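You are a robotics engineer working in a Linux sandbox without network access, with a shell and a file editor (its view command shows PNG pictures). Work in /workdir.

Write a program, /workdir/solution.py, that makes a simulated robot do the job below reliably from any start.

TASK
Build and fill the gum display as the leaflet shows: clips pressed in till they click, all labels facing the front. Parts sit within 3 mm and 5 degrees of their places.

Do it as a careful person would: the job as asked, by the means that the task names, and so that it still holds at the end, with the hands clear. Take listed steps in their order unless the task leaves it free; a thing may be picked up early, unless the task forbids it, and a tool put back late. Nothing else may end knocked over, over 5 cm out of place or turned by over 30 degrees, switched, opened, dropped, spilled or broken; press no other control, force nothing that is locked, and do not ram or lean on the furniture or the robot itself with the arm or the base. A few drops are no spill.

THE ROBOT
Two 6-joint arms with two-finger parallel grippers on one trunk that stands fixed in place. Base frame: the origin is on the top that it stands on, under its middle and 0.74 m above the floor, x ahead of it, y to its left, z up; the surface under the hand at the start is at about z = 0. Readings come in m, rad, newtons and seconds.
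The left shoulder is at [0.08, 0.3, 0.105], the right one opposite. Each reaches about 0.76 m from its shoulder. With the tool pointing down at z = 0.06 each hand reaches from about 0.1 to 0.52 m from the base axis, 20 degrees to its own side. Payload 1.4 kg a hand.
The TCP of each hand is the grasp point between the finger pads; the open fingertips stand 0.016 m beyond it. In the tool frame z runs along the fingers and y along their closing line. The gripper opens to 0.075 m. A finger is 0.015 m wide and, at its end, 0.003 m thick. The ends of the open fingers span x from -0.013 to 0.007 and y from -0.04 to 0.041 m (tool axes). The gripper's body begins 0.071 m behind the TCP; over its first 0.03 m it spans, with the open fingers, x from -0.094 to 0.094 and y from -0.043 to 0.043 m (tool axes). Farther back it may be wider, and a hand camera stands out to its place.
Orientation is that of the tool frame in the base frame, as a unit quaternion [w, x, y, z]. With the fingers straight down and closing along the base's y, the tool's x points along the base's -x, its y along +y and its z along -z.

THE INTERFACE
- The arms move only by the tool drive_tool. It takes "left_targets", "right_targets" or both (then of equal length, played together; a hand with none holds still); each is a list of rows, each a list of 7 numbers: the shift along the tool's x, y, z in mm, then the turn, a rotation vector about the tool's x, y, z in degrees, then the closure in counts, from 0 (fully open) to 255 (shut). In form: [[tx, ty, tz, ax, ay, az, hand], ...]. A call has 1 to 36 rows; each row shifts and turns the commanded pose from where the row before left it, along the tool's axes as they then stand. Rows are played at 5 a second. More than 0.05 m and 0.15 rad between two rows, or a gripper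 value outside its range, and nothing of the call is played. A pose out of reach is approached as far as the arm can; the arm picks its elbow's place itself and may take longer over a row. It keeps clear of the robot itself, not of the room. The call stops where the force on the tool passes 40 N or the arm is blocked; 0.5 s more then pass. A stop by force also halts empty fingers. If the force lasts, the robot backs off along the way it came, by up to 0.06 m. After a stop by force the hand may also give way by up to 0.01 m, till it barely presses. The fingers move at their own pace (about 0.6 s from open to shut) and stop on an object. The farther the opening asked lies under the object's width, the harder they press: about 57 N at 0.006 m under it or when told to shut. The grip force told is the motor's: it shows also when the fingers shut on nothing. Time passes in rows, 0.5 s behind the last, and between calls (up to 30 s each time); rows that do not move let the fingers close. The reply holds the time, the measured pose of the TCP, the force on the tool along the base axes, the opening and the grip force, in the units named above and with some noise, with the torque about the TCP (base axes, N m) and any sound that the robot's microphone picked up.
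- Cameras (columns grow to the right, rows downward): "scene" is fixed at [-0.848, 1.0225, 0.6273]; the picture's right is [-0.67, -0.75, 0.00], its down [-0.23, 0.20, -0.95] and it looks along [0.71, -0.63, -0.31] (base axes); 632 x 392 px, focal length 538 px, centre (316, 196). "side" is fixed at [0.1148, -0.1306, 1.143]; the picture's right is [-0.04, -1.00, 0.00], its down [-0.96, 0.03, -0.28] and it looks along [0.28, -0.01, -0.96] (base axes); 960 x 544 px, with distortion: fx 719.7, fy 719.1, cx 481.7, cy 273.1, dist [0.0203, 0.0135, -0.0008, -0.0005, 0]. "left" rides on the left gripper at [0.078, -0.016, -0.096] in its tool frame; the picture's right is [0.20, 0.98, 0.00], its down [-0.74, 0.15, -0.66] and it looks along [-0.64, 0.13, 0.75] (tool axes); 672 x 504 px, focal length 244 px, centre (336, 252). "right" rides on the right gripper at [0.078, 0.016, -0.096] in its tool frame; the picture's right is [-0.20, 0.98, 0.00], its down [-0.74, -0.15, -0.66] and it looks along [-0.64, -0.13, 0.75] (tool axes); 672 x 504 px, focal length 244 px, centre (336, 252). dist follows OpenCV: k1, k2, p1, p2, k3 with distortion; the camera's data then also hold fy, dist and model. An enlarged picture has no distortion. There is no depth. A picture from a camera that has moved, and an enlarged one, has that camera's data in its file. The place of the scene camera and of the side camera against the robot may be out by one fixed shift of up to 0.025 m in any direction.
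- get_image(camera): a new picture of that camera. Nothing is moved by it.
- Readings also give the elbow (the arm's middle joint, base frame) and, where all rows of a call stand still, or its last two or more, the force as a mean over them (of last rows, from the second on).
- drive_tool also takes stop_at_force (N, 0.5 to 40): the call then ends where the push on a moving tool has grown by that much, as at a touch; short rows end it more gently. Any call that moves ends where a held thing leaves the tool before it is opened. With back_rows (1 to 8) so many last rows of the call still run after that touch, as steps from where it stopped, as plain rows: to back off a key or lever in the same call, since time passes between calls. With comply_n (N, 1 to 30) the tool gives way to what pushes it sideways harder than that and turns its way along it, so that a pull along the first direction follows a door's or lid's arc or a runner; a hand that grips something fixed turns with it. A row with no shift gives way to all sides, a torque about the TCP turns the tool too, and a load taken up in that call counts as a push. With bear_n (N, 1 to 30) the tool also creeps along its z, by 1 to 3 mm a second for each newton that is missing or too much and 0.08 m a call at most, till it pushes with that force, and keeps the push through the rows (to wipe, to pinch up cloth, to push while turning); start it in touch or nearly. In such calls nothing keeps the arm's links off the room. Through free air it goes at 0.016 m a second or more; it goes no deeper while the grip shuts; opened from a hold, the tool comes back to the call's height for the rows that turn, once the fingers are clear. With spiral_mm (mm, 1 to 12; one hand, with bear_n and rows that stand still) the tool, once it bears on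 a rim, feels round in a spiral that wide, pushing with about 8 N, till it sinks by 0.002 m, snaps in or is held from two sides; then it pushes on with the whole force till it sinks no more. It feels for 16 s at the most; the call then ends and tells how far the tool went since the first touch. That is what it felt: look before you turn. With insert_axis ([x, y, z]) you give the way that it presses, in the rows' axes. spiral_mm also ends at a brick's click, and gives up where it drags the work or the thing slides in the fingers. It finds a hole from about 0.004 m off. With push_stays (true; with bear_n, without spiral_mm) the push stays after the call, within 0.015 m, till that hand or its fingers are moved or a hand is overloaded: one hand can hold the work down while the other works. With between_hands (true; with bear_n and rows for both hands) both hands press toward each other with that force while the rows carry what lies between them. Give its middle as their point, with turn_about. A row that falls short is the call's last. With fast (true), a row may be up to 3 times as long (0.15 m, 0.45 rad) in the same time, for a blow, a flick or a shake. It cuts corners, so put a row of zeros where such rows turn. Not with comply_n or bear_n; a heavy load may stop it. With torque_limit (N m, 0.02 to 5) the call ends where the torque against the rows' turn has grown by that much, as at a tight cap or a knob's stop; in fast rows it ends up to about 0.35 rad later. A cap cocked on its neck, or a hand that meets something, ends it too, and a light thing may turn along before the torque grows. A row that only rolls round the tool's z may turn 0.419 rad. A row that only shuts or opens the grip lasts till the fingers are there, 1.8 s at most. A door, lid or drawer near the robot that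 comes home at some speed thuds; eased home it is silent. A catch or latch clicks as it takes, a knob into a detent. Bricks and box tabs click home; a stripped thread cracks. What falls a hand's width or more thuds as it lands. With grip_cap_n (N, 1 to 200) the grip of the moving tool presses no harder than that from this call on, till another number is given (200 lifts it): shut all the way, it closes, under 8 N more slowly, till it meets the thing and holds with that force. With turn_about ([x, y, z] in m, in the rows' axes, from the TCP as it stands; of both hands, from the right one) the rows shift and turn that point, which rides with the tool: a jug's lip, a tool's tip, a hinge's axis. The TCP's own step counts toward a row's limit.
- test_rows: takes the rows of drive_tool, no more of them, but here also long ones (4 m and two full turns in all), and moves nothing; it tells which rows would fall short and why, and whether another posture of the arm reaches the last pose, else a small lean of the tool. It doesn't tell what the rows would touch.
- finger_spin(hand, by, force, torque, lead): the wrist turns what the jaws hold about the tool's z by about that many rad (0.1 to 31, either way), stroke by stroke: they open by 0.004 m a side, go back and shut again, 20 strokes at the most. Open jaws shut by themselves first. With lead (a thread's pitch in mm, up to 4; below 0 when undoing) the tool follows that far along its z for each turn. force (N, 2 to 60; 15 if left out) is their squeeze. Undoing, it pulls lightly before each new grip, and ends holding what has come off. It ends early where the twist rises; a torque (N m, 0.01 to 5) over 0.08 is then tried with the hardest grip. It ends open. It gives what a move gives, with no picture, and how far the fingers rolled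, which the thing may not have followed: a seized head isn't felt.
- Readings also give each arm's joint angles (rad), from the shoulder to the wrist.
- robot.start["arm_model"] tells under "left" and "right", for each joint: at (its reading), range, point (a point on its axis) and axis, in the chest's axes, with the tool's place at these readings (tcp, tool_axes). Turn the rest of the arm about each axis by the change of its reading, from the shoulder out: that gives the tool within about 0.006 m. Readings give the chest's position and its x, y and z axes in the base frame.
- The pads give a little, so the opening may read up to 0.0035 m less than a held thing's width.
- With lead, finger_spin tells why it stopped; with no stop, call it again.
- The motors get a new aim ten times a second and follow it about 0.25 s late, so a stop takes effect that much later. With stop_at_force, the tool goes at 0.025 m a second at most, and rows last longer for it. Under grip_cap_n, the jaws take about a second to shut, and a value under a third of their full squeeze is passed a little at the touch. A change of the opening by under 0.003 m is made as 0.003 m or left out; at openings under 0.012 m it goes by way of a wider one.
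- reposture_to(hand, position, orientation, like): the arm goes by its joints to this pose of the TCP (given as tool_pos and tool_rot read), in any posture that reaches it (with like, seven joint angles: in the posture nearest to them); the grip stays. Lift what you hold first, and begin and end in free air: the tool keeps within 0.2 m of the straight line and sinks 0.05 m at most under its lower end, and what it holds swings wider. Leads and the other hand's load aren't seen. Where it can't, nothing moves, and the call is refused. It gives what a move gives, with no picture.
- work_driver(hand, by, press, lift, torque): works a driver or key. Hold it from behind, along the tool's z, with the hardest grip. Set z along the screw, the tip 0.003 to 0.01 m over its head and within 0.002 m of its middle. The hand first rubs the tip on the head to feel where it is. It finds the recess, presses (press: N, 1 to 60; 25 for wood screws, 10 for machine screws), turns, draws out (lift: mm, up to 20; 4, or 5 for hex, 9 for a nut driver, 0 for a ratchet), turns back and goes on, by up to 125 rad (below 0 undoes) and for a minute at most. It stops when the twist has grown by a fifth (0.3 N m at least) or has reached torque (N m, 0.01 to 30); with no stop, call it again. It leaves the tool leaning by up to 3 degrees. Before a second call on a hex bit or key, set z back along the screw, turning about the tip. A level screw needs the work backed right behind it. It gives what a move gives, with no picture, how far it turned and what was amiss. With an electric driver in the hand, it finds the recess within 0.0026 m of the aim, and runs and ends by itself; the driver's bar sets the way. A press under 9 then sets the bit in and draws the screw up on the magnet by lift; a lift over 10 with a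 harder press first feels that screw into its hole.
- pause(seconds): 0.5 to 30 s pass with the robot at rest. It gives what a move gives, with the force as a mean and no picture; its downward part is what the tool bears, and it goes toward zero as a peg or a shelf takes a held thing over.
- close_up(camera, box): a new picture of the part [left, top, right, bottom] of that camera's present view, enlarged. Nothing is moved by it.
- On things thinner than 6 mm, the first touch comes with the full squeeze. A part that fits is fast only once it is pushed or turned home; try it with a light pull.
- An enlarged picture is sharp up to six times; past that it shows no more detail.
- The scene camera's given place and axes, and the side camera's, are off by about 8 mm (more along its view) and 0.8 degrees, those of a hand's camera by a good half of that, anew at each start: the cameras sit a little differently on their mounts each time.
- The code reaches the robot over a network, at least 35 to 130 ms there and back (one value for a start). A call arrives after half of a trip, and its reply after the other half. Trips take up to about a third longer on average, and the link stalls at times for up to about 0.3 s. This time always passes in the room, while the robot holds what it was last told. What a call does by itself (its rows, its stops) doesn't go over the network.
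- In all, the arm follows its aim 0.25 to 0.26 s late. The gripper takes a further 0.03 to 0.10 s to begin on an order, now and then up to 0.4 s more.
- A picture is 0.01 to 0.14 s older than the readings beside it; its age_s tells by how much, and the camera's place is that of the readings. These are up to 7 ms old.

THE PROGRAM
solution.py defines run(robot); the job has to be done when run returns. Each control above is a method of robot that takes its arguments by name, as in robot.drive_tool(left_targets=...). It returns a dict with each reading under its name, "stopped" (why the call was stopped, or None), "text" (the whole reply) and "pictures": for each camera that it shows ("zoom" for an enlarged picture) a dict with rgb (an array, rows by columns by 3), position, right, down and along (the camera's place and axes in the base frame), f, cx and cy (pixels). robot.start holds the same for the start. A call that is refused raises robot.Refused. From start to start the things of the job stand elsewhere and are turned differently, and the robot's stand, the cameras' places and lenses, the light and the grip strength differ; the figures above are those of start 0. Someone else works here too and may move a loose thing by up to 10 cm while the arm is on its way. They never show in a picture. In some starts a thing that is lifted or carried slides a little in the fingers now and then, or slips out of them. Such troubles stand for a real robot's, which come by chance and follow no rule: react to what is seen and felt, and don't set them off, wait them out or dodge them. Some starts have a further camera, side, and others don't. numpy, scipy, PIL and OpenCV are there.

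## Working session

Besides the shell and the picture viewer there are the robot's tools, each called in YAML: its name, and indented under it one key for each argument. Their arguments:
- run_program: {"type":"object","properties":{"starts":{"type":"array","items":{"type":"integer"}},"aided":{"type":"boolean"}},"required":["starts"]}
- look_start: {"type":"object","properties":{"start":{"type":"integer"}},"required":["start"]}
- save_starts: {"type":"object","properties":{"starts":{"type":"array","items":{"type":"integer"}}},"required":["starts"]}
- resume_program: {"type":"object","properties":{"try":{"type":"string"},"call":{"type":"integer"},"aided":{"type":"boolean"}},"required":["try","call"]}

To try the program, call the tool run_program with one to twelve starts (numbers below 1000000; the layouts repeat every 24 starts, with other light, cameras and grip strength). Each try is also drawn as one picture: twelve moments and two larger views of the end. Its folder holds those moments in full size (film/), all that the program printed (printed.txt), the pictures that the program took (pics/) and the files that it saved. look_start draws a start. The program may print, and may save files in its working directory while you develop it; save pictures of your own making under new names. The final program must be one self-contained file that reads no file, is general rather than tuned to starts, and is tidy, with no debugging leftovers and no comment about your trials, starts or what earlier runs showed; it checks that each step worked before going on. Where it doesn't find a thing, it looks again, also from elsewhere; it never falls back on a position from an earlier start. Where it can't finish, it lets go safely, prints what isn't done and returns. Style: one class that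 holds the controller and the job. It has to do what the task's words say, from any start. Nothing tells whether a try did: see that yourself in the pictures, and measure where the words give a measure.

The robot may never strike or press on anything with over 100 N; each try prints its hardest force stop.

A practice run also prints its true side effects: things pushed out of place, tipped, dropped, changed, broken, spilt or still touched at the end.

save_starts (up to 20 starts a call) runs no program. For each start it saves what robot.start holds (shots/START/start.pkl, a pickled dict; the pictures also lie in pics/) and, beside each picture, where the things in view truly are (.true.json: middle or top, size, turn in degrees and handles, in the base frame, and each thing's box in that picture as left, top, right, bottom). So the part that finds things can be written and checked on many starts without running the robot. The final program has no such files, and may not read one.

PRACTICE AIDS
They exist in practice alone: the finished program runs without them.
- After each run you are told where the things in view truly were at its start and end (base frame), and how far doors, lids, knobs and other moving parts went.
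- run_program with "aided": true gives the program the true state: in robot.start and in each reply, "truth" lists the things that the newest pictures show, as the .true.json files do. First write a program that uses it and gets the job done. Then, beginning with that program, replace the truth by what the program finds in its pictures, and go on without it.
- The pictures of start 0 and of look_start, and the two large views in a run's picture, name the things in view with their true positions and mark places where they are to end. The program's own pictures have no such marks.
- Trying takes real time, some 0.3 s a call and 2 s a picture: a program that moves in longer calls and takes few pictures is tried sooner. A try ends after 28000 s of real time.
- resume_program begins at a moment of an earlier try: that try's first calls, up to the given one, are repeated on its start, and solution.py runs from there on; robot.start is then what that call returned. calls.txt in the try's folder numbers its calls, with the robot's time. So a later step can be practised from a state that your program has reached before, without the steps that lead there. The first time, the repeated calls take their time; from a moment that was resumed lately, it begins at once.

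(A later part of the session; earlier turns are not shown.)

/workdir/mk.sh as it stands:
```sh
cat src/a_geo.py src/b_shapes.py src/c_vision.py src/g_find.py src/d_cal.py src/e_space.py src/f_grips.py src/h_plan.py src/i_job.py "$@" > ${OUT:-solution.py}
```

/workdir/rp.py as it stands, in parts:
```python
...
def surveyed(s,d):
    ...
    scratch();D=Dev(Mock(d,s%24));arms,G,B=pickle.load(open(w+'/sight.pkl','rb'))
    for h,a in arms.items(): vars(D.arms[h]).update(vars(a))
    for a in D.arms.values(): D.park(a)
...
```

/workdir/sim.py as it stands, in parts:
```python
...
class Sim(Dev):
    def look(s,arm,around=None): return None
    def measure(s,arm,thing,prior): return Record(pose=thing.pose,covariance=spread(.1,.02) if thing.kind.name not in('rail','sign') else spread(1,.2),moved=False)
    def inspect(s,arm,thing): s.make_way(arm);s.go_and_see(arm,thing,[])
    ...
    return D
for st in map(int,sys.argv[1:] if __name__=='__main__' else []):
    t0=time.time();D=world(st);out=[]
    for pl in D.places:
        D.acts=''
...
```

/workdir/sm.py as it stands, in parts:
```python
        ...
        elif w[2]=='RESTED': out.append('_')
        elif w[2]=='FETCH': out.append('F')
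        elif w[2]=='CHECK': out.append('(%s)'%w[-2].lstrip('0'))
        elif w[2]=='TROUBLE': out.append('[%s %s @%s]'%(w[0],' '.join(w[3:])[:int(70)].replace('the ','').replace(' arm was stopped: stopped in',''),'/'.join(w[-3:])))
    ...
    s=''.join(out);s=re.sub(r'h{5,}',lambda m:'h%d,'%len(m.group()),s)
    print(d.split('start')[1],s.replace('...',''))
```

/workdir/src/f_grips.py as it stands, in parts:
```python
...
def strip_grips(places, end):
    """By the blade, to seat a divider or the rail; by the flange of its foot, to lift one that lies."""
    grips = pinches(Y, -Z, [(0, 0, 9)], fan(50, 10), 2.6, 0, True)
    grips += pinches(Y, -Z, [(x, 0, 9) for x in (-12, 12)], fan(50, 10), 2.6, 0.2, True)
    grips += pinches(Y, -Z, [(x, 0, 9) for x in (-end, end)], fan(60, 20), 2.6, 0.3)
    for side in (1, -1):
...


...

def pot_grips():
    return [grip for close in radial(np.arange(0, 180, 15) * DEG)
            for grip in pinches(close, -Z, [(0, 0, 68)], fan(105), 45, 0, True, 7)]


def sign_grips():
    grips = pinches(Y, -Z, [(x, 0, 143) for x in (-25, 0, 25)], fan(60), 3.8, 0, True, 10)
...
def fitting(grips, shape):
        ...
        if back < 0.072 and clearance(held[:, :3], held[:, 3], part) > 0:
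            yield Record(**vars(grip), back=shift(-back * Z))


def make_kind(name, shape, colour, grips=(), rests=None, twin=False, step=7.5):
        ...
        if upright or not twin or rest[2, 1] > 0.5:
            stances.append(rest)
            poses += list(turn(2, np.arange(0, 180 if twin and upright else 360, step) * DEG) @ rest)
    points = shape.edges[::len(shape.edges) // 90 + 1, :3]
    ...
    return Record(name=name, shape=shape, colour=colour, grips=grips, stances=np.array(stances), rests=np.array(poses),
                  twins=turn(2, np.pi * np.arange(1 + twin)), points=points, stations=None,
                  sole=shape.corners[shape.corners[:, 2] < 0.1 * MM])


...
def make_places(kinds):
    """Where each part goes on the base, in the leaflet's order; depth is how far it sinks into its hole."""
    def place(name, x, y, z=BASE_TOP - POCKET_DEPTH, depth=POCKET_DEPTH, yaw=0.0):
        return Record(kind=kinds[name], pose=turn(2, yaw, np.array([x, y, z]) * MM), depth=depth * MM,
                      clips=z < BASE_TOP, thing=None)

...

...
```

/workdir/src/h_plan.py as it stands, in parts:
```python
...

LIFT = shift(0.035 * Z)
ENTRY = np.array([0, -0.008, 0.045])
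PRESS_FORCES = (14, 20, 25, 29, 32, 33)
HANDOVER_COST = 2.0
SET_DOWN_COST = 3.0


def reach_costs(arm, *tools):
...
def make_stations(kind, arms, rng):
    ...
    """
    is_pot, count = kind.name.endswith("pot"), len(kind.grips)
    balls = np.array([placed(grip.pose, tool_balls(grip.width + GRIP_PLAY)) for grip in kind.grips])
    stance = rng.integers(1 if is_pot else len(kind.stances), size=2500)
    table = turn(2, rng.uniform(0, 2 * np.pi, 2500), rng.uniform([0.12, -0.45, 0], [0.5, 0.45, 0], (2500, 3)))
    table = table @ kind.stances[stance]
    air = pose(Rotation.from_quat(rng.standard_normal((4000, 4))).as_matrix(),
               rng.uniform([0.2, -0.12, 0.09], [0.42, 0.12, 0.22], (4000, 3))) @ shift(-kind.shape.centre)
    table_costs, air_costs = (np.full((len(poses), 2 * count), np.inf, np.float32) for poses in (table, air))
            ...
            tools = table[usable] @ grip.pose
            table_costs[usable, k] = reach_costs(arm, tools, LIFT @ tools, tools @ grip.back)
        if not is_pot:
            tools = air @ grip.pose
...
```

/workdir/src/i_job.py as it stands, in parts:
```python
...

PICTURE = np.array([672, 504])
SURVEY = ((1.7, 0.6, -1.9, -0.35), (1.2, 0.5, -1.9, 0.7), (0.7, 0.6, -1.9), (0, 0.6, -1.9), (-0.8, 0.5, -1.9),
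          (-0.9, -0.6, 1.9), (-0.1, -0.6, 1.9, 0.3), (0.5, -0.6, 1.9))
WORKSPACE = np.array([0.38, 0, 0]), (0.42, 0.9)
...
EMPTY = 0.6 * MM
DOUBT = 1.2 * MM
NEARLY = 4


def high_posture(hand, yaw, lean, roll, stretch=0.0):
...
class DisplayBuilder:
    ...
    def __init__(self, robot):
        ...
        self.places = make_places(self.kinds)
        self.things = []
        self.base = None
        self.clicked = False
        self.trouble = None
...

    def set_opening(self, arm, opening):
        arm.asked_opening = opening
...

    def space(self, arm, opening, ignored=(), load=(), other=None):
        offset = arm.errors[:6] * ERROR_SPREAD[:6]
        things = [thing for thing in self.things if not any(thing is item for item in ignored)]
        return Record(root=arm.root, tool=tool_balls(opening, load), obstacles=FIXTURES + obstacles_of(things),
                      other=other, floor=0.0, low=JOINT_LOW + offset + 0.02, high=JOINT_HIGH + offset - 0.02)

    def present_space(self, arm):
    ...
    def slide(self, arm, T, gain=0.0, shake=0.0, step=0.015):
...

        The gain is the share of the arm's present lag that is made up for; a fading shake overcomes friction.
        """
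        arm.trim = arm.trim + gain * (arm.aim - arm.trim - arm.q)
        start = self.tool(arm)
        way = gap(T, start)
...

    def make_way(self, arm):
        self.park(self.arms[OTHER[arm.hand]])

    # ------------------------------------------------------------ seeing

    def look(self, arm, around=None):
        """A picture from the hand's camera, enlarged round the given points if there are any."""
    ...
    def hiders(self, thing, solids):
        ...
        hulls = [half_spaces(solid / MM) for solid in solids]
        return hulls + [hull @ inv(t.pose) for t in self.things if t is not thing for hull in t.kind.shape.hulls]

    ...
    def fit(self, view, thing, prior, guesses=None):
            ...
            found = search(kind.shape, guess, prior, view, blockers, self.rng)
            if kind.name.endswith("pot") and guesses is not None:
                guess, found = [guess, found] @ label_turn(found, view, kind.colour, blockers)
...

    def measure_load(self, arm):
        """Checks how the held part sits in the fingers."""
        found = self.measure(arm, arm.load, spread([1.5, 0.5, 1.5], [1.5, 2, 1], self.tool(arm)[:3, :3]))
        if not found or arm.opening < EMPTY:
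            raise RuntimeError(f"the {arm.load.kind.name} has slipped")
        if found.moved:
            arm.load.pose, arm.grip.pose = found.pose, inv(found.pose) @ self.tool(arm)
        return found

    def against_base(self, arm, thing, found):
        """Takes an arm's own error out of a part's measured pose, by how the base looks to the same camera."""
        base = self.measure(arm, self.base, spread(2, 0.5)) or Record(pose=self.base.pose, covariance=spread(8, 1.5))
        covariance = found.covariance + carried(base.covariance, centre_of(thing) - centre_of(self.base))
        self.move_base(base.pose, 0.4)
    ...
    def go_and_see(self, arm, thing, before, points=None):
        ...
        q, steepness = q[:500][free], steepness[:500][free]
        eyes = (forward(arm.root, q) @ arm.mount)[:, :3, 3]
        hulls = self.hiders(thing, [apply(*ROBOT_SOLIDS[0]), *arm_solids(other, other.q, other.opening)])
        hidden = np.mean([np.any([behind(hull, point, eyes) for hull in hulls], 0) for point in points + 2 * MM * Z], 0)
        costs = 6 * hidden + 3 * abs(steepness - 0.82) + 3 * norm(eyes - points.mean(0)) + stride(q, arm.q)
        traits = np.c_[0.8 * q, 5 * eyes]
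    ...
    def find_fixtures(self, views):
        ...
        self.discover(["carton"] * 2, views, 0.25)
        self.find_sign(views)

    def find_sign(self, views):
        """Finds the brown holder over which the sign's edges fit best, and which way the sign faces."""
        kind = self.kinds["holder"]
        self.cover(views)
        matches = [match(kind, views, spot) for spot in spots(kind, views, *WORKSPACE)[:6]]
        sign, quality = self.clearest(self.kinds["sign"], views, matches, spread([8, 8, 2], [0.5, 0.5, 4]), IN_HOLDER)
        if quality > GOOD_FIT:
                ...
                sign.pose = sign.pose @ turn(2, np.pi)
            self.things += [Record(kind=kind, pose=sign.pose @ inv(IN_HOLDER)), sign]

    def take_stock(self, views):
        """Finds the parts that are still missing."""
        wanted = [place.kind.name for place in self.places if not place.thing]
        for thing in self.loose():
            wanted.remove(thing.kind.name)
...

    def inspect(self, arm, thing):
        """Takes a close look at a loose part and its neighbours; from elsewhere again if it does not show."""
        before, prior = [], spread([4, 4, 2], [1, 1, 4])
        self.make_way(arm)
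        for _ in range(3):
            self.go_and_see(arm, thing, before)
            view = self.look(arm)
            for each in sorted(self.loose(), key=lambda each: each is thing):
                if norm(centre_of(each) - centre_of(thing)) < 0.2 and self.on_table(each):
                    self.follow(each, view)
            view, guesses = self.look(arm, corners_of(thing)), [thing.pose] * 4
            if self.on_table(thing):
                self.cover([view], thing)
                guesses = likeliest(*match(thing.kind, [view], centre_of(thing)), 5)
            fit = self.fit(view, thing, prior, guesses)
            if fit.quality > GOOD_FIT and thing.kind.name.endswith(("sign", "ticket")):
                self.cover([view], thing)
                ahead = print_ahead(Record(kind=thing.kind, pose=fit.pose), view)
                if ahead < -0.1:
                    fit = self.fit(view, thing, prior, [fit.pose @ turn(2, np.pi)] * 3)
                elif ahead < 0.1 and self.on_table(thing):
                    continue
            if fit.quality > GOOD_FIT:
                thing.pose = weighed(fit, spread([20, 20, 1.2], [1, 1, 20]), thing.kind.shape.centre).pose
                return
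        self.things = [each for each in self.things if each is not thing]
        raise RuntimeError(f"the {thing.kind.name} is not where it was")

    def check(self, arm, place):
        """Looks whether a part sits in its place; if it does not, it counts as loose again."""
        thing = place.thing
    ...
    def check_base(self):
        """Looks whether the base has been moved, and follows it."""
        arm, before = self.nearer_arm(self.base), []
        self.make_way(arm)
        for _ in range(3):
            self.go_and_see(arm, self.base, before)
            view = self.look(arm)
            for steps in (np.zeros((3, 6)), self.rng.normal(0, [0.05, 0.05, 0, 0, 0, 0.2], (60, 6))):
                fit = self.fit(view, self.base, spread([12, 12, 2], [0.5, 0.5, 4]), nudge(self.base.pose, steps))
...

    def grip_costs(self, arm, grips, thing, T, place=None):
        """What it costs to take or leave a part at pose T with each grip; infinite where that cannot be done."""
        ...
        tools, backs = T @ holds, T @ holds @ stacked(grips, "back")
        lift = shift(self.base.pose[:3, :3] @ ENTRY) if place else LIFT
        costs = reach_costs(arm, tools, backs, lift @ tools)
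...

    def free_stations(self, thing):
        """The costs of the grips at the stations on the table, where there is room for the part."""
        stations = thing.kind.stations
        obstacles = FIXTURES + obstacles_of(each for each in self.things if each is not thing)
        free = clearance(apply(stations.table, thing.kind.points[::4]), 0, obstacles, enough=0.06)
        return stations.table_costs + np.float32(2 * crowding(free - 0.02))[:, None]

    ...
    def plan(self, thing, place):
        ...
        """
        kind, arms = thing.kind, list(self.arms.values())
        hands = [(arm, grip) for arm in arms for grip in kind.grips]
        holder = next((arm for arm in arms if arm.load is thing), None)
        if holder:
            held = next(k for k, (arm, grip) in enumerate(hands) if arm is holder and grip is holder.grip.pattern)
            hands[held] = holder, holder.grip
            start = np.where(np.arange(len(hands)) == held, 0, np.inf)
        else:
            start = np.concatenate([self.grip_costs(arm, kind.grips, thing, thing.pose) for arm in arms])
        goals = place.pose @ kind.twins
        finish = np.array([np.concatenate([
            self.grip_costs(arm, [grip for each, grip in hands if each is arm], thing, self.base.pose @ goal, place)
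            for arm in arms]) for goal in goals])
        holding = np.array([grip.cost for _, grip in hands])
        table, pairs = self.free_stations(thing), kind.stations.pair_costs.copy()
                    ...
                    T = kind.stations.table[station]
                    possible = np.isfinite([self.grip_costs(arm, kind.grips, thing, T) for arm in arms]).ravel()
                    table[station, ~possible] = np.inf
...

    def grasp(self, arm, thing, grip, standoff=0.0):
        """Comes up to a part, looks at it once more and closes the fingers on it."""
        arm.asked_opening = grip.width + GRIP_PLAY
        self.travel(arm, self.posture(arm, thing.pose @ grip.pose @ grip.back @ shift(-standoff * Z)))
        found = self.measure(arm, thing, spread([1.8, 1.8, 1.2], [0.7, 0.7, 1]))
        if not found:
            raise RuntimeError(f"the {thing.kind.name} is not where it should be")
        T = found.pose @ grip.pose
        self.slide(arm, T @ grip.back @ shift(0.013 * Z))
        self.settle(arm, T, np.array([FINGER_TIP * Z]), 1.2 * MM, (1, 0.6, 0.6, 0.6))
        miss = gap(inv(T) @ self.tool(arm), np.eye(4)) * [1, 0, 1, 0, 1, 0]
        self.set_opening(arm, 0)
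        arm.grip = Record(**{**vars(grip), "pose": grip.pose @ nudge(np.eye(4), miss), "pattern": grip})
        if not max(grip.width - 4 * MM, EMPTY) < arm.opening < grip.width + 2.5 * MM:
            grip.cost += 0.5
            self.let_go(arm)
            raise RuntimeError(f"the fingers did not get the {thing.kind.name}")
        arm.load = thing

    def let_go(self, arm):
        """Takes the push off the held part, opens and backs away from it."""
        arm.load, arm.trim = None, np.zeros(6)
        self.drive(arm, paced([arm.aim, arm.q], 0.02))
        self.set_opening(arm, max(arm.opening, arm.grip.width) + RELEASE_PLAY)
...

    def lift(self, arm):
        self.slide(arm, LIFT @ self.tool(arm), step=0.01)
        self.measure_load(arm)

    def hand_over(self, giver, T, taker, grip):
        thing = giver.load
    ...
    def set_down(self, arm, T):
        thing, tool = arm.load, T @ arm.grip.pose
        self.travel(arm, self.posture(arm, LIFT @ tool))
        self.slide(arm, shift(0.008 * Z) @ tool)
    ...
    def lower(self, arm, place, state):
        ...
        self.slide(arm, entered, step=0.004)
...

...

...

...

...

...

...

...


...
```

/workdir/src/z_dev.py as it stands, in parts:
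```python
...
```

```bash
cd /workdir && python - <<'E'
from ed import *
# ---- geometry and kinds
setdef('a_geo','''
def any_turns(rng, count):
    return Rotation.from_quat(rng.standard_normal((count, 4))).as_matrix()
''',after='rotvec')
sub('f_grips',
'''    grips = pinches(Y, -Z, [(0, 0, 9)], fan(50, 10), 2.6, 0, True)
    grips += pinches(Y, -Z, [(x, 0, 9) for x in (-12, 12)], fan(50, 10), 2.6, 0.2, True)
    grips += pinches(Y, -Z, [(x, 0, 9) for x in (-end, end)], fan(60, 20), 2.6, 0.3)''',
'''    grips = pinches(Y, -Z, [(0, 0, 10.5)], fan(50, 10), 2.6, 0, True)
    grips += pinches(Y, -Z, [(x, 0, 10.5) for x in (-12, 12)], fan(50, 10), 2.6, 0.2, True)
    grips += pinches(Y, -Z, [(x, 0, 10.5) for x in (-end, end)], fan(60, 20), 2.6, 0.3)''',
'''            stances.append(rest)
''','''            stances += [rest] * int(apply(rest, shape.corners)[:, 2].max() < 0.08)
''',
'''stations=None,
                  sole=''','''stations=None,
                  is_pot=name.endswith("pot"), lift=shift((0.055 if name == "sign" else 0.035) * Z),
                  sole=''',
'''    def place(name, x, y, z=BASE_TOP - POCKET_DEPTH, depth=POCKET_DEPTH, yaw=0.0):
        return Record(kind=kinds[name], pose=turn(2, yaw, np.array([x, y, z]) * MM), depth=depth * MM,
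                      clips=z < BASE_TOP, thing=None)''',
'''    def place(name, x, y, z=BASE_TOP - POCKET_DEPTH, depth=POCKET_DEPTH, yaw=0.0):
        return Record(kind=kinds[name], pose=turn(2, yaw, np.array([x, y, z]) * MM), depth=depth * MM,
                      clips=z < BASE_TOP, row=y, thing=None, tries=0)''',
'''in the leaflet's order; depth is how far it sinks into its hole."""''','''row by row in the leaflet's order, and how deep it sinks into its hole."""''')
setdef('f_grips','''
def pot_grips():
    """By the lid, and best so that the hand's camera sees the labels' side edges."""
    return [grip for close in radial(np.arange(0, 180, 15) * DEG)
            for grip in pinches(close, -Z, [(0, 0, 68)], fan(105), 45, 2.5 * close[0] ** 30, True, 7)]
''')
setdef('f_grips','''
def skewed(thing, rng, count=12000):
    """Random grips that meet a part askew, each near one of its usual grips; the least skewed come first."""
    kind, tip = thing.kind, FINGER_TIP * Z
    number = rng.integers(len(kind.grips), size=count)
    tools, widths = thing.pose @ stacked(kind.grips, "pose")[number], stacked(kind.grips, "width")[number]
    yaw, lean, tilt = rng.triangular(-1, 0, 1, (3, count)) * np.c_[(12, 12, 10) if kind.is_pot else (40, 32, 10)] * DEG
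    close = tools[:, :3, 1]
    rise = ((widths + GRIP_PLAY) / 2 * abs(lean) - 0.004).clip(0) * (not kind.is_pot) + 0.006 * abs(tilt)
    turns = np.outer(yaw, Z) + lean[:, None] * unit(np.cross(Z, close)) + tilt[:, None] * close
    tools = pose(rot(turns), apply(tools, tip[None])[:, 0] + np.outer(rise, Z)) @ pose(tools[:, :3, :3]) @ shift(-tip)
    costs = stacked(kind.grips, "cost")[number] + (2 + 60 * widths) * np.hypot(yaw, 1.5 * lean)
    return tools, costs, number
''',after='fitting')
sub('f_grips','each near one of its usual grips; the least skewed come first."""','as their tool poses, costs and the usual grips they are near."""')
sub('h_plan','LIFT = shift(0.035 * Z)\n','',
'    is_pot, count = kind.name.endswith("pot"), len(kind.grips)','    count = len(kind.grips)',
'1 if is_pot else','1 if kind.is_pot else','if not is_pot:','if not kind.is_pot:','LIFT @ tools','kind.lift @ tools',
'''    air = pose(Rotation.from_quat(rng.standard_normal((4000, 4))).as_matrix(),
               rng.uniform([0.2, -0.12, 0.09], [0.42, 0.12, 0.22], (4000, 3))) @ shift(-kind.shape.centre)''',
'''    air = pose(any_turns(rng, 4000), rng.uniform([0.2, -0.12, 0.09], [0.42, 0.12, 0.22], (4000, 3)))
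    air = air @ shift(-kind.shape.centre)''')
setdef('g_find','''
def tumbled(kind, views, spot, rng):
    """Like match, for a part that may lie at any angle and on top of other things."""
    centre = kind.shape.centre
    heights = spot[2] + rng.normal(0, 0.01, 300)
    poses = pose(any_turns(rng, len(heights)), np.outer(heights, Z)) @ shift(-centre)
    poses = np.r_[poses, kind.rests, shift(BASE_TOP * MM * Z) @ kind.rests]
    for size in (1, 0.6, 0.3, 0):
        scores, found = match(Record(**{**vars(kind), "rests": poses}), views, spot)
        steps = size * rng.normal(0, [0, 0, 0.006, 0.2, 0.2, 0.2], (25, 6)) * np.linspace(0, 1.5, 25)[:, None]
        poses = np.concatenate([nudge(shift(-apply(T, centre) * [1, 1, 0]) @ T, steps, centre)
                                for T in likeliest(scores, found, 12)])
    return scores, found
''',after='likeliest')

# ---- the controller
J='i_job'
sub(J,'NEARLY = 4\n','NEARLY = 4\nTRIES = 9\n',
'if kind.name.endswith("pot") and guesses','if kind.is_pot and guesses',
'''        arm.trim = arm.trim + gain * (arm.aim - arm.trim - arm.q)
''','''        down = lean_per_newton(arm.root, arm.q, FINGER_TIP * Z)
        trim = arm.trim + gain * (arm.aim - arm.trim - arm.q)
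        push = dot(trim * JOINT_STIFFNESS, down) / dot(down * JOINT_STIFFNESS, down)
        arm.trim = trim - max(push - 10, 0) * down
''',
'''        The gain is the share of the arm's present lag that is made up for; a fading shake overcomes friction.
''','''        The gain is the share of the arm's present lag that is made up for, short of bearing down hard.
        A fading shake at the end overcomes friction.
''',
'''        eyes = (forward(arm.root, q) @ arm.mount)[:, :3, 3]
''','''        cameras = forward(arm.root, q) @ arm.mount
        eyes, pixels = cameras[:, :3, 3], project(arm.lens, apply(inv(cameras), points))
''',
'''        costs = 6 * hidden + 3''','''        hidden += (abs(pixels - CLEAR_VIEW) > CLEAR_VIEW - 15).any(2).mean(1)
        costs = 6 * hidden + 3''',
'PICTURE = np.array([672, 504])\n','PICTURE = np.array([672, 504])\nCLEAR_VIEW = np.array([336, 125])\n',
'if place else LIFT','if place else thing.kind.lift',
'''        finish = np.array([np.concatenate([
            self.grip_costs(arm, [grip for each, grip in hands if each is arm], thing, self.base.pose @ goal, place)
            for arm in arms]) for goal in goals])
''','''        finish = np.array([costs_at(self.base.pose @ goal, place) for goal in goals])
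''',
'''            start = np.concatenate([self.grip_costs(arm, kind.grips, thing, thing.pose) for arm in arms])
''','''            start = costs_at(thing.pose)
''',
'''        kind, arms = thing.kind, list(self.arms.values())
''','''        def costs_at(*where):
            return np.concatenate([self.grip_costs(arm, [grip for each, grip in hands if each is arm], thing, *where)
                                   for arm in arms])

        kind, arms = thing.kind, list(self.arms.values())
''',
'''np.isfinite([self.grip_costs(arm, kind.grips, thing, T) for arm in arms]).ravel()''','np.isfinite(costs_at(T))',
'''        entered = shift(max(place.depth - 0.006, 0) * Z) @ state.home
''','''        entered = shift(max(place.depth - 0.006, 0 if place.depth else -0.001) * Z) @ state.home
''')
setdef(J,'''
    def cover(self, views, *spared):
        """Hides the robot (1) and the known things (2) from the search for silhouettes."""
        solids = [apply(thing.pose, solid) for thing in self.other_things(*spared) for solid in thing.kind.shape.solids]
        for view in views:
            view.covered = paint(view, view.robot) + 2 * paint(view, solids)
''')
setdef(J,'''
    def other_things(self, *spared):
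        return [thing for thing in self.things if not any(thing is each for each in spared)]
''',after='set_opening')
setdef(J,'''
    def space(self, arm, opening, ignored=(), load=(), other=None):
        offset, obstacles = arm.errors[:6] * ERROR_SPREAD[:6], FIXTURES + obstacles_of(self.other_things(*ignored))
        return Record(root=arm.root, tool=tool_balls(opening, load), obstacles=obstacles, other=other, floor=0.0,
                      low=JOINT_LOW + offset + 0.02, high=JOINT_HIGH + offset - 0.02)
''')
sub(J,'for t in self.things if t is not thing for hull','for t in self.other_things(thing) for hull')
setdef(J,'''
    def measure(self, arm, thing, prior, doubts=()):
        """Where a hand's camera finds a thing, weighed against where it was expected; None if it does not show.

        Where the fit is poor it searches farther, and from the further poses given as doubts.
        """
        def merit(fit):
            step = gap(fit.pose, thing.pose, centre)
            return fit.quality - 0.012 * min(step @ np.linalg.solve(prior + 6 * fit.covariance, step), 150) ** 0.5

        view, range_, centre = self.look(arm, corners_of(thing)), 3 * prior + spread(0.7, 0.4), thing.kind.shape.centre
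        fit = self.fit(view, thing, range_)
        if fit.quality < GOOD_FIT + 0.15:
            wider = max((self.fit(view, thing, 9 * range_, [guess]) for guess in [thing.pose] * 5 + list(doubts)), key=merit)
            fit = wider if merit(wider) > merit(fit) + 0.02 else fit
        if fit.quality < GOOD_FIT:
            return None
        if norm(gap(fit.guess, thing.pose)) > 0.1:
            return Record(pose=fit.pose, covariance=6 * fit.covariance, moved=True)
        return weighed(fit, prior, centre)
''')
setdef(J,'''
    def measure_load(self, arm):
        """Checks how the held part sits in the fingers."""
        tool = self.tool(arm)
        swings = self.rng.normal(0, [0.2, 0.5, 0.2], (16, 3)) @ tool[:3, :3].T
        doubts = nudge(arm.load.pose, np.c_[0 * swings, swings], apply(arm.grip.pose, 0.01 * Z))
        found = self.measure(arm, arm.load, spread([1.5, 0.5, 1.5], [1.5, 2, 1], tool[:3, :3]), doubts)
        if not found or not self.holds(arm):
            raise RuntimeError(f"the {arm.load.kind.name} has slipped")
        if found.moved:
            arm.load.pose, arm.grip.pose = found.pose, inv(found.pose) @ tool
        return found
''')
setdef(J,'''
    def missing(self):
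        """The names of the parts that are still needed and not known to lie anywhere."""
        names = [place.kind.name for place in self.places if not place.thing]
        for thing in self.loose():
            names.remove(thing.kind.name)
        return names
''',after='find_sign')
setdef(J,'''
    def take_stock(self, views):
        self.discover(self.missing(), views, 0.25)
''')
setdef(J,'''
    def search_base(self):
        """Looks for missing parts that have fallen onto the display."""
        arm, before, views = self.nearer_arm(self.base), [], []
        self.make_way(arm)
        for _ in range(3):
            self.go_and_see(arm, self.base, before)
            views.append(self.look(arm, apply(self.base.pose, slab(300, 280, 0, 70) * MM)))
        for name in self.missing():
            kind, fits = self.kinds[name], []
            self.cover(views, self.base)
            higher = Record(**{**vars(kind), "rests": np.r_[shift(0.014 * Z) @ kind.rests, shift(0.045 * Z) @ kind.rests]})
            for spot in spots(higher, views, centre_of(self.base) * [1, 1, 0], (0.16, 0.16))[:3]:
                thing = Record(kind=kind, pose=shift(spot - kind.shape.centre))
                fits += [self.fit_tumbled(views[k:] + views[:k], thing) for k in (0, 1)]
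            best = max(fits, key=lambda fit: fit.quality, default=None)
            if best and best.quality > GOOD_FIT + 0.1:
                self.things.append(Record(kind=kind, pose=best.pose))
''',after='take_stock')
setdef(J,'''
    def look_round(self):
        """Looks anew where the loose parts lie, and for those that are missing."""
        views = self.survey(0.3)
        for thing in filter(self.on_table, self.loose()):
            self.follow(thing, views)
        self.discover(self.missing(), views, 0.5)
        if self.missing():
            self.search_base()
        self.take_stock(views)
''',after='search_base')
setdef(J,'''
    def fit_tumbled(self, views, thing):
        """The best fit, to the last of these views, of a part that lies near its known place at any angle."""
        self.cover(views, thing, self.base)
        scores, poses = tumbled(thing.kind, views, centre_of(thing), self.rng)
        fit = self.fit(views[-1], thing, spread(4, 6), likeliest(scores, poses, 12))
        fit.quality *= scores.max() > 0.15
        return fit
''',after='fit')
setdef(J,'''
    def follow(self, thing, views):
        """Moves a loose part to where the views show it, at its place or near it."""
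        self.cover(views, thing)
        centre, best = centre_of(thing), 0.2
        for spot in [centre] + spots(thing.kind, views, centre * [1, 1, 0], (0.15, 0.15))[:4]:
            scores, poses = match(thing.kind, views, spot)
            scores -= norm((spot - centre)[:2]) + 0.04 * norm(gap(poses, thing.pose)[:, 3:]).clip(max=1.5)
            if scores.max() > best:
                best, found = scores.max(), poses[scores.argmax()]
            if best > 0.5:
                break
        if best > 0.2:
            thing.pose = found
''')
setdef(J,'''
    def glance(self, arm, thing):
        """Follows a part and its neighbours on the table in a wide picture; tells whether it was still in place."""
        view, centre = self.look(arm), centre_of(thing)
        for each in sorted(filter(self.on_table, self.loose()), key=lambda each: each is thing):
            if norm(centre_of(each) - centre) < 0.2:
                self.follow(each, [view])
        return norm(centre_of(thing) - centre) < 0.03
''',after='follow')
setdef(J,'''
    def inspect(self, arm, thing):
        """Takes a close look at a loose part; from elsewhere again if it does not show, and in the end forgets it."""
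        kind, before, views, prior = thing.kind, [], [], spread([4, 4, 2], [1, 1, 4])
        self.make_way(arm)
        for count in range(4):
            self.go_and_see(arm, thing, before)
            if not self.glance(arm, thing) and not count:
                continue
            view = self.look(arm, centre_of(thing) + (corners_of(thing) - centre_of(thing)) * (1.6 if views else 1))
            views.append(view)
            self.cover([view], thing)
            guesses = likeliest(*match(kind, [view], centre_of(thing)), 5) if self.on_table(thing) else [thing.pose] * 4
            fit, lie = self.fit(view, thing, prior, guesses), spread([20, 20, 1.2], [1, 1, 20])
            if fit.quality < GOOD_FIT + 0.1 and len(views) > 1:
                other = self.fit_tumbled(views, thing)
                if other.quality > max(fit.quality, GOOD_FIT) + 0.1:
                    fit, lie = other, spread(10, 10)
            if fit.quality > GOOD_FIT and kind.name.endswith(("sign", "ticket")):
                ahead = print_ahead(Record(kind=kind, pose=fit.pose), view)
                if ahead < -0.1:
                    fit = self.fit(view, thing, prior, [fit.pose @ turn(2, np.pi)] * 3)
                elif ahead < 0.1 and (kind.name != "sign" or self.on_table(thing)):
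                    continue
            if fit.quality > GOOD_FIT + 0.07 * (len(views) == 1):
                thing.pose = weighed(fit, lie, kind.shape.centre).pose
                return
        self.things = self.other_things(thing)
        raise RuntimeError(f"the {kind.name} is not where it was")
''')
setdef(J,'''
    def check(self, arm, place, limit, in_view=False):
        """Looks whether a pot or the sign sits in its place, from elsewhere again while that is in doubt.

        A part that is off by more than the limit counts as loose again.
        """
        thing, before, seen = place.thing, [], False
        play = spread(0.7, 1) if place.depth else spread([2.5, 2.5, 0.3], [0.4, 0.4, 5])
        known = Record(pose=inv(self.base.pose) @ thing.pose, covariance=play)
        for count in range(3):
            if count or not in_view:
                self.make_way(arm)
                self.go_and_see(arm, thing, before)
            found = self.measure(arm, thing, spread(2.5, [1, 1, 2 if place.depth else 5]))
            if found:
                known, seen = blend(known, self.against_base(arm, thing, found), thing.kind.shape.centre), True
                thing.pose = self.base.pose @ known.pose
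                doubt = np.sqrt(np.diag(known.covariance) / np.diag(spread(3, 5))).max()
                if self.misfit(thing, place) + 2 * doubt < limit + 0.3:
                    break
        if not seen or self.misfit(thing, place) > limit:
            place.thing = None
''')
setdef(J,'''
    def free_stations(self, thing):
        """The costs of the grips at the stations on the table, where there is room for the part."""
        stations = thing.kind.stations
        return stations.table_costs + np.float32(2 * crowding(self.room_for(thing, stations.table) - 0.02))[:, None]
''')
setdef(J,'''
    def room_for(self, thing, poses):
        obstacles = FIXTURES + obstacles_of(self.other_things(thing))
        return clearance(apply(poses, thing.kind.points[::3]), 0, obstacles, enough=0.08)
''',after='grip_costs')
setdef(J,'''
    def improvise(self, thing):
        """An arm and a skewed grip for a part that none of the usual grips reaches, or None."""
        tools, costs, numbers = skewed(thing, self.rng)
        options = []
        for arm in self.arms.values():
            within = np.flatnonzero(np.isfinite(reach_costs(arm, tools, thing.kind.lift @ tools)))
            chosen = within[np.argsort(costs[within])[:2400]]
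            for batch in np.array_split(chosen, len(chosen) // 200 + 1) if len(chosen) else ():
                grips = [Record(**{**vars(thing.kind.grips[numbers[k]]), "pose": inv(thing.pose) @ tools[k]}) for k in batch]
                totals = costs[batch] + self.grip_costs(arm, grips, thing, thing.pose)
                options.append((totals.min(), arm, grips[totals.argmin()]))
        cost, *choice = min(options, key=lambda option: option[0], default=[np.inf])
        return choice if np.isfinite(cost) else None
''',after='plan')
sub('f_grips','''            yield Record(**vars(grip), back=shift(-back * Z))''','''            grip.back, grip.pattern = shift(-back * Z), grip
            yield grip''')
setdef(J,'''
    def grasp(self, arm, thing, grip, standoff=0.0):
        """Comes up to a part, looks at it once more and closes the fingers on it; less deep again if they jam."""
        arm.asked_opening = grip.width + GRIP_PLAY
        self.travel(arm, self.posture(arm, thing.pose @ grip.pose @ grip.back @ shift(-standoff * Z)))
        found = self.measure(arm, thing, spread([1.8, 1.8, 1.2], [0.7, 0.7, 1]))
        if not found:
            raise RuntimeError(f"the {thing.kind.name} is not where it should be")
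        T = found.pose @ grip.pose
        self.slide(arm, T @ grip.back @ shift(0.013 * Z))
        self.settle(arm, T, np.array([FINGER_TIP * Z]), 1.2 * MM, (1, 0.6, 0.6, 0.6))
        arm.grip = Record(**{**vars(grip), "pose": aligned(inv(found.pose) @ self.tool(arm), grip, thing.kind), "faults": 0})
        self.set_opening(arm, 0)
        if standoff and arm.opening > grip.width + 2.5 * MM:
            self.set_opening(arm, grip.width + GRIP_PLAY)
            self.slide(arm, T @ shift(-0.006 * Z), shake=0.6)
            self.set_opening(arm, 0)
        if not self.holds(arm) or arm.opening > grip.width + (2.5 if grip.pattern is grip else 6) * MM:
            grip.pattern.cost += 0.5
            self.let_go(arm)
            raise RuntimeError(f"the fingers did not get the {thing.kind.name}")
        arm.load = thing
''')
setdef('f_grips','''
def aligned(tool, grip, kind):
    """The tool's pose in a part's frame once the closing fingers have brought the part into line."""
    close, tip = (grip if kind.is_pot else grip.pattern).pose[:3, 1], FINGER_TIP * Z
    close = unit(close * [1, 1, not kind.is_pot])
    swing = unit(np.cross(tool[:3, 1], close)) * np.arccos(min(tool[:3, 1] @ close, 1))
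    return nudge(tool, np.r_[close * dot(gap(grip.pattern.pose, tool, tip)[:3], close), swing], tip)
''',after='skewed')
setdef(J,'''
    def holds(self, arm):
        return arm.opening > max(arm.grip.width - 5 * MM, EMPTY)
''',after='grasp')
setdef(J,'''
    def lift(self, arm):
        self.settle(arm, arm.load.kind.lift @ self.tool(arm), np.zeros((1, 3)), 7 * MM, (0, 1, 1))
        self.measure_load(arm)
''')
sub(J,'self.posture(arm, LIFT @ tool)','self.posture(arm, thing.kind.lift @ tool)')
setdef(J,'''
    def offer(self, arm, helper, place, goal, state):
        """One try at a part's place; it tells how the part then stands, and whether it has entered."""
        self.slide(arm, shift((place.depth + 0.009) * Z) @ state.home, shake=0.8)
        self.lower(arm, place, self.gauge(arm, helper, goal))
        state = self.gauge(arm, helper, goal)
        highest = max(place.depth - 1.5 * MM, 2.2 * MM)
        entered = state.off[:, 2].max() < highest and norm(state.off[:, :2]).max() < 1.1 * MM + state.doubt
        return state, entered
''',after='press_home')
setdef(J,'''
    def insert(self, arm, place, goal):
        """Brings the held part into its place; the other hand's camera helps where its own sees too little."""
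        thing, other, helper, before = arm.load, self.arms[OTHER[arm.hand]], None, []
        if self.misfit(thing, place) > NEARLY:
            self.travel(arm, self.posture(arm, self.base.pose @ shift(ENTRY) @ goal @ arm.grip.pose))
        state = self.gauge(arm, helper, goal)
        for count in range(9):
            if count % 3 == 2 or state.doubt > BLIND or not before and (count or state.doubt > DOUBT):
                mouth = apply(self.base.pose @ goal, thing.kind.sole) + place.depth * Z
                helper = other if self.attempt(self.go_and_see, other, thing, before, mouth) else None
            if state.doubt < BLIND:
                self.slide(arm, shift((place.depth + 0.009) * Z) @ state.home, shake=0.8)
            blind, state = state.doubt > BLIND, self.gauge(arm, helper, goal)
            if blind or state.doubt > BLIND:
                continue
            self.lower(arm, place, state)
            state = self.gauge(arm, helper, goal)
            highest = max(place.depth - 1.5 * MM, 2.2 * MM)
            entered = state.off[:, 2].max() < highest and norm(state.off[:, :2]).max() < 1.1 * MM + state.doubt
            if entered and place.depth:
                self.attempt(self.press_home, arm, place, state)
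            if self.clicked or entered and not place.clips:
                return
        arm.grip.pattern.cost += 1
        arm.grip.faults += 1
        raise RuntimeError(f"the {thing.kind.name} does not go into its place")
''',after='press_home')
deldef(J,'offer','    ')
sub(J,'DOUBT = 1.2 * MM\n','DOUBT = 1.2 * MM\nBLIND = 6 * MM\n')
setdef(J,'''
    def seat(self, arm, place, goal):
        """Sets the held part into its place and leaves it there, if it has clicked or is seen to be in."""
        thing, self.clicked = arm.load, False
        if not self.attempt(self.insert, arm, place, goal) and not self.clicked:
            raise self.trouble
        place.thing, thing.pose = thing, self.base.pose @ goal
        self.let_go(arm)
        if not place.clips:
            self.check(arm, place, 0.7, thing.kind.is_pot)
''')
setdef(J,'''
    def put_away(self, arm):
        """Sets the held part down on a free spot of the table, as level as its grip allows."""
        thing, kind, count = arm.load, arm.load.kind, 8000
        where = self.rng.uniform([0.1, -0.7, 0], [0.55, 0.7, 0], (count, 3))
        lying = turn(2, self.rng.uniform(0, 2 * np.pi, count), where) @ self.rng.choice(kind.stances, count)
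        tilts = self.rng.normal(0, [0.3, 0.3, 0], (count, 3)) * self.rng.integers(2, size=(count, 1))
        poses = pose(rot(tilts), where) @ shift(-where) @ lying
        poses[:, 2, 3] -= apply(poses, kind.points)[..., 2].min(1)
        hand, tools = tool_balls(arm.grip.width + GRIP_PLAY), poses @ arm.grip.pose
        costs = reach_costs(arm, tools, kind.lift @ tools, tools @ arm.grip.back) + 12 * norm(tilts)
        costs += 8 * crowding(self.room_for(thing, lying)) + 3 * norm(where - centre_of(thing))
        costs += 10 * (norm(where - arm.root[:3, 3]) - 0.42).clip(0) + 8 * kind.is_pot * (lying[:, 2, 2] < 0.5)
        costs[(apply(tools, hand[:, :3])[..., 2] - hand[:, 3]).min(1) < 1.2 * MM] = np.inf
        for k in np.argsort(costs)[:150]:
            if np.isfinite(costs[k]) and self.grip_costs(arm, [arm.grip], thing, poses[k]) < 3:
                self.set_down(arm, poses[k])
                thing.pose = lying[k]
                return
        raise RuntimeError(f"there is no room to set the {kind.name} down")
''')
setdef(J,'''
    def holder(self):
        return next((arm for arm in self.arms.values() if arm.load), None)
''',after='holds')
sub(J,'''        holder = next((arm for arm in arms if arm.load is thing), None)
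''','''        holder = self.holder()
''')
setdef(J,'''
    def advance(self, place):
        """Takes up a part for a place, and seats it or leaves it where it can be taken better."""
        if not self.holder():
            self.pick(place)
        for _ in range(5):
            arm = self.holder()
            if not arm:
                break
            step = self.plan(arm.load, place) if arm.load.kind is place.kind else None
            if not step:
                self.put_away(arm)
            elif step.action == "pass":
                self.hand_over(arm, step.pose, *step.taker)
            elif step.action == "rest":
                self.set_down(arm, step.pose)
            else:
                self.seat(arm, place, step.pose)
''')
s=open('src/i_job.py').read()
s=s.replace('''    def advance(self, place):''','''    def pick(self, place):
        """Takes up the handiest part for a place or, where that cannot be got at, a neighbour that is in the way."""
        if self.missing():
            self.look_round()
        things = [thing for thing in self.loose() if thing.kind is place.kind]
        if not things:
            raise RuntimeError(f"no {place.kind.name} is in sight")
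        plans = [(self.plan(thing, place), thing) for thing in list(filter(self.over_base, things)) or things]
        step, thing = min(plans, key=lambda item: item[0].cost if item[0] else np.inf)
        self.inspect(step.arm if step else self.nearer_arm(thing), thing)
        step = self.plan(thing, place)
        for each in sorted(self.loose(), key=lambda each: norm(centre_of(each) - centre_of(thing)))[:4]:
            choice = (step.arm, step.grip) if step else (each is thing or self.on_table(each)) and self.improvise(each)
            if choice:
                arm, grip = choice
                self.make_way(arm)
                self.grasp(arm, each, grip)
                if not step or step.action != "seat" or self.misfit(thing, place) > NEARLY:
                    self.lift(arm)
                return
        raise RuntimeError(f"the {place.kind.name} cannot be got at")

    def advance(self, place):''')
open('src/i_job.py','w').write(s)
setdef(J,'''
    def recover(self):
        """Gets the hands clear after a step has gone wrong; a part stays in hand unless its grip keeps failing."""
        for arm in sorted(self.arms.values(), key=lambda arm: bool(arm.load)):
            if arm.load:
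                self.set_opening(arm, 0)
                if not self.holds(arm):
                    self.things, arm.load = self.other_things(arm.load), None
            elif not arm.asked_opening:
                self.attempt(self.let_go, arm)
            if not arm.load:
                arm.asked_opening = max(arm.asked_opening, RELEASE_PLAY)
                self.park(arm)
        arm = self.holder()
        if arm:
            arm.grip.faults += 1
            self.attempt(self.lift, arm)
            if arm.grip.faults >= (6 if arm.load.kind.name == "sign" else 2):
                self.attempt(self.put_away, arm)
        self.check_base()
''')
sub(J,'''        arm, before = self.nearer_arm(self.base), []
        self.make_way(arm)
        for _ in range(3):
            self.go_and_see(arm, self.base, before)
            view = self.look(arm)
            for steps''','''        arm, before = self.arms[OTHER[self.holder().hand]] if self.holder() else self.nearer_arm(self.base), []
        self.make_way(arm)
        for _ in range(3):
            self.go_and_see(arm, self.base, before)
            view = self.look(arm)
            for steps''')
setdef(J,'''
    def make_way(self, arm):
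        other = self.arms[OTHER[arm.hand]]
        if not other.load:
            self.park(other)
''')
sub(J,'except (RuntimeError, self.robot.Refused)','except (RuntimeError, ValueError, cv2.error, self.robot.Refused)')
setdef(J,'''
    def build(self):
        if any(self.attempt(self.prepare) for _ in range(3)) and self.fill(self.places[:-1], 0.75):
            self.fill(self.places, 0.95)
        for _ in range(3):
            if self.holder():
                self.attempt(self.put_away, self.holder())
            for arm in self.arms.values():
                self.attempt(self.make_way, arm)
        undone = [place.kind.name for place in self.places if not place.thing]
        print(f"Not done: {', '.join(undone)} ({self.trouble})." if undone else "The display is built and filled.")
''')
setdef(J,'''
    def fill(self, places, limit):
        """Fills these places row by row and looks them over; tells whether all parts then sit within the limit."""
        while not all(place.thing for place in places):
            unfilled, holder = [place for place in places if not place.thing], self.holder()
            place = min((place for place in unfilled if place.row == unfilled[0].row),
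                        key=lambda place: (bool(holder) and holder.load.kind is not place.kind, place.tries // 3))
            if place.tries == TRIES:
                return False
            place.tries += 1
            if not self.attempt(self.advance, place):
                any(self.attempt(self.recover) for _ in range(3))
            if all(place.thing for place in places):
                for place in places:
                    if not place.clips:
                        self.attempt(self.check, self.nearer_arm(self.base), place, limit)
        return True
''',after='attempt')
sub(J,'        views = self.survey()\n','        views = self.survey(0.3 * bool(self.trouble))\n')
E
grep -n "LIFT\|cover(\[view\], thing)\|def set_down" src/[a-i]_*.py; python -m pyflakes --version 2>&1 | head -1
```

```text
src/i_job.py:496:            self.cover([view], thing)
src/i_job.py:716:    def set_down(self, arm, T):
python3.13: No module named pyflakes
```

```bash
cd /workdir && python - <<'E'
from ed import *
J='i_job'
sub(J,'''        self.things = []
''','''        self.things = []
        self.lost = []
''',
'''        self.things = self.other_things(thing)
        raise RuntimeError(f"the {kind.name} is not where it was")''','''        self.lost.append(thing)
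        raise RuntimeError(f"the {kind.name} is not where it was")''',
'from elsewhere again if it does not show, and in the end forgets it.','from elsewhere again if it does not show.',
'''        views = self.survey(0.3)
        for thing in filter(self.on_table, self.loose()):
            self.follow(thing, views)
''','''        views = self.survey(0.3)
        self.things, self.lost = self.other_things(*self.lost), []
        for thing in filter(self.on_table, self.loose()):
            self.follow(thing, views)
        if "sign" in self.missing():
            self.find_sign(views)
''',
'''        if self.missing():
            self.look_round()''','''        if self.lost or self.missing():
            self.look_round()''',
'''        kind = self.kinds["holder"]
        self.cover(views)
''','''        kind = self.kinds["holder"]
        holders = [thing for thing in self.things if thing.kind is kind]
        self.cover(views, *holders)
''',
'self.things += [Record(kind=kind, pose=sign.pose @ inv(IN_HOLDER)), sign]','self.things = self.other_things(*holders) + [Record(kind=kind, pose=sign.pose @ inv(IN_HOLDER)), sign]',
'''        holding = np.array(''','''        if holder:
            finish[:, held] += 2 * holder.grip.faults
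        holding = np.array(''',
'(6 if arm.load.kind.name == "sign" else 2)','(9 if arm.load.kind.name == "sign" else 3)',
'''        arm.asked_opening = grip.width + GRIP_PLAY
        self.travel(''','''        arm.asked_opening = grip.width + GRIP_PLAY
        grip.pattern.cost += FAILURE_COST
        self.travel(''',
'''            grip.pattern.cost += 0.5
''','',
'''        arm.load = thing
''','''        arm.load = thing
        grip.pattern.cost -= FAILURE_COST
''','arm.grip.pattern.cost += 1\n','arm.grip.pattern.cost += FAILURE_COST\n',
'''        if fit.quality < GOOD_FIT + 0.15:
            wider = max((self.fit(view, thing, 9 * range_, [guess]) for guess in [thing.pose] * 5 + list(doubts)), key=merit)
            fit = wider if merit(wider) > merit(fit) + 0.02 else fit
''','''        for guesses, enough in (([thing.pose] * 5, GOOD_FIT + 0.15), (doubts, GOOD_FIT + 0.05)):
            if fit.quality < enough and len(guesses):
                wider = max((self.fit(view, thing, 9 * range_, [guess]) for guess in guesses), key=merit)
                fit = wider if merit(wider) > merit(fit) + 0.02 else fit
''',
'''            self.cover([view], thing)
            guesses''','''            self.cover([view], thing, self.over_base(thing) and self.base)
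            guesses''')
sub('h_plan','SET_DOWN_COST = 3.0\n','SET_DOWN_COST = 3.0\nFAILURE_COST = 0.7\n')
sub('z_dev','''    def check(s,arm,place):
        t=place.thing;super().check(arm,place);s.p('  CHECK',t.kind.name,'%.2f'%s.misfit(t,place),bool(place.thing))''',
'''    def check(s,arm,place,*a):
        t=place.thing;super().check(arm,place,*a);s.p('  CHECK',t.kind.name,s.true_off(place),'%.2f'%s.misfit(t,place),bool(place.thing))
    def true_off(s,place):
        K=s.robot.known;B=[t for t in K if 'base' in t['name']];w=place.kind.name.split()
        C=[t for t in K if all(x in t['name'] for x in w) and 'holder' not in t['name']]
        if not B or not C: return '-'
        G=turn(2,B[-1]['yaw']*DEG,np.array(B[-1]['centre'])*[1,1,0])@place.pose
        t=min(C[::-1],key=lambda t:norm(apply(inv(G),t['centre'])-place.kind.shape.centre)>.02)
        return 'true'+F(np.r_[(apply(inv(G),t['centre'])-place.kind.shape.centre)*1e3,(t['yaw']-np.arctan2(G[1,0],G[0,0])/DEG+90)%(180 if len(place.kind.twins)>1 else 360)-90,t['tilt']])
    def look(s,arm,around=None):
        v=super().look(arm,around)
        for t in s.robot.fresh:
            if s.base and not any(norm(s.tool(a)[:3,3]-t['centre'])<.11 and a.load and a.load.kind.name.split()[-1] in t['name'] for a in s.arms.values()):
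                d=min([norm(centre_of(x)-t['centre']) for x in s.things if all(w in t['name'] for w in x.kind.name.split())],default=1)
                if d>.006 and len(s.things)>15 or 'base' in t['name']: s.p('  TRUTH',t['name'],t['centre'],t['yaw'],t['tilt'],'off %.0f'%(d*1e3))
        s.robot.fresh=[];return v
    def improvise(s,thing):
        r=super().improvise(thing);s.p('FETCH',thing.kind.name,r and F(gap(r[1].pose,r[1].pattern.pose,FINGER_TIP*Z)*U));return r
    def put_away(s,arm): s.p('PUTAWAY');super().put_away(arm)
    def look_round(s): s.p('LOOKROUND',s.missing(),len(s.lost));super().look_round()
    def measure(s,arm,thing,*a):
        s.quiet=[];r=super().measure(arm,thing,*a);Q,s.quiet=s.quiet,None
        s.show(*Q[0])
        if len(Q)>1: s.show(*max(Q[1:],key=lambda q:q[2].quality));s.p('   wide',len(Q)-1,r and F(gap(r.pose,thing.pose,thing.kind.shape.centre)*U))
        return r
    def build(s):
        super().build();s.p('FINAL',*['%s %s'%(p.kind.name.split()[-1][:2],s.true_off(p)[4:]) for p in s.places if s.true_off(p)!='-'])''',
'''        f=super().fit(view,thing,prior,guesses);sh=thing.kind.shape
''','''        f=super().fit(view,thing,prior,guesses)
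        if s.quiet is None: s.show(view,thing,f)
        else: s.quiet.append((view,thing,f))
        return f
    quiet=None
    def show(s,view,thing,f):
        sh=thing.kind.shape
''',
'''        s.robot=robot;s.start''','''        s.known=[];s.fresh=[];s.robot=robot;s.start''',
'''            if 'left_opening' in r: s.last=r
''','''            if 'left_opening' in r: s.last=r
            T=r.get('truth') or []
            for t in T.get('things',[]) if isinstance(T,dict) else T:
                if 'centre' not in t: continue
                same=[k for k in s.known if k['name']==t['name'] and norm(np.subtract(k['centre'],t['centre']))<.012]
                if not any(norm(np.subtract(k['centre'],t['centre']))<.0012 and abs(k['yaw']-t['yaw'])<1.5 for k in same): s.fresh.append(t)
                s.known=[k for k in s.known if not any(k is x for x in same)]+[t]
''')
s=open('sim.py').read()
s=s.replace('def measure(s,arm,thing,prior)','def measure(s,arm,thing,*a)').replace("vars(D.arms[h]).update(vars(a))","vars(D.arms[h]).update(vars(a),lens=Record(focal=244,centre=np.array([336,252])))")
s=s[:s.index('for st in map')]+'''for st in map(int,sys.argv[1:] if __name__=='__main__' else []):
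    t0=time.time();D=world(st);D.prepare=lambda:None;D.build();D.log.close();print(st,'%.0fs cpu %.0f'%(D.robot.t,time.time()-t0),flush=True);os.system('python /workdir/sm.py .')
'''
open('sim.py','w').write(s)
s=open('sm.py').read()
s=s.replace("d.split('start')[1]","d.split('start')[-1]").replace("        elif w[2]=='FETCH'","        elif w[2] in('PUTAWAY','LOOKROUND'): out.append(w[2][:4])\n        elif w[2]=='TRUTH' and int(w[0])>70: out.append('{%s %s %s}'%(w[0],l.split('TRUTH ')[1].split(' [')[0].split()[-1],w[-1]))\n        elif w[2]=='FETCH'").replace("out.append('(%s)'%w[-2].lstrip('0'))","out.append('(%s)'%w[-2].lstrip('0') if float(w[-2])>.45 else '')")
open('sm.py','w').write(s)
s=open('rp.py').read()
s=s.replace("vars(D.arms[h]).update(vars(a))","vars(D.arms[h]).update(vars(a),lens=Record(focal=244,centre=np.array([336,252])))")
open('rp.py','w').write(s)
E
python sim.py 2 6 13 > /tmp/a.txt & python sim.py 17 21 23 > /tmp/b.txt; wait; cat /tmp/a.txt /tmp/b.txt
```

```text
EXC ValueError high <= 0 
  prepare:2189 place.kind.stations = alike[0] if alike else make_stations(place.kind, self.arms.values(), self.rng) 
  make_stations:1243 stance = rng.integers(1 if kind.is_pot else len(kind.stances), size=2500) 
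  numpy.random._generator.Generator.integers:677  
  numpy.random._bounded_integers._rand_int64:1334 
EXC ValueError high <= 0 
  prepare:2189 place.kind.stations = alike[0] if alike else make_stations(place.kind, self.arms.values(), self.rng) 
  make_stations:1243 stance = rng.integers(1 if kind.is_pot else len(kind.stances), size=2500) 
  numpy.random._generator.Generator.integers:677  
  numpy.random._bounded_integers._rand_int64:1334 
```

```bash
cd /workdir && python - <<'E'
exec(open('/workdir/rp.py').read())
K=make_kinds()
for n,k in K.items():
    if k.grips and 'straw' not in n and 'lemon' not in n: print(n,len(k.grips),len(k.rests),[xyz(T) for T in rest_poses(k.shape)][:8],len(k.stances))
E
```

```text
divider 220 72 ['(-20,0,60 y0 t90)', '(0,19,7 y0 t99)', '(0,0,0 y0 t0)', '(0,-19,7 y0 t99)', '(-20,0,60 y0 t90)'] 2
rail 202 72 ['(-13,0,106 y0 t90)', '(0,12,8 y0 t105)', '(0,0,0 y0 t0)', '(0,-12,8 y0 t105)', '(-13,0,106 y0 t90)'] 2
pusher 86 72 ['(0,29,12 y0 t90)', '(0,0,0 y0 t0)', '(0,-26,12 y0 t112)'] 3
sign 66 48 ['(0,0,0 y0 t0)'] 0
mint ticket 162 72 ['(0,15,7 y0 t103)', '(0,0,0 y0 t0)', '(0,-15,7 y0 t99)'] 3
mint pot 360 36 ['(0,0,0 y0 t0)', '(0,0,76 y0 t180)'] 2
```

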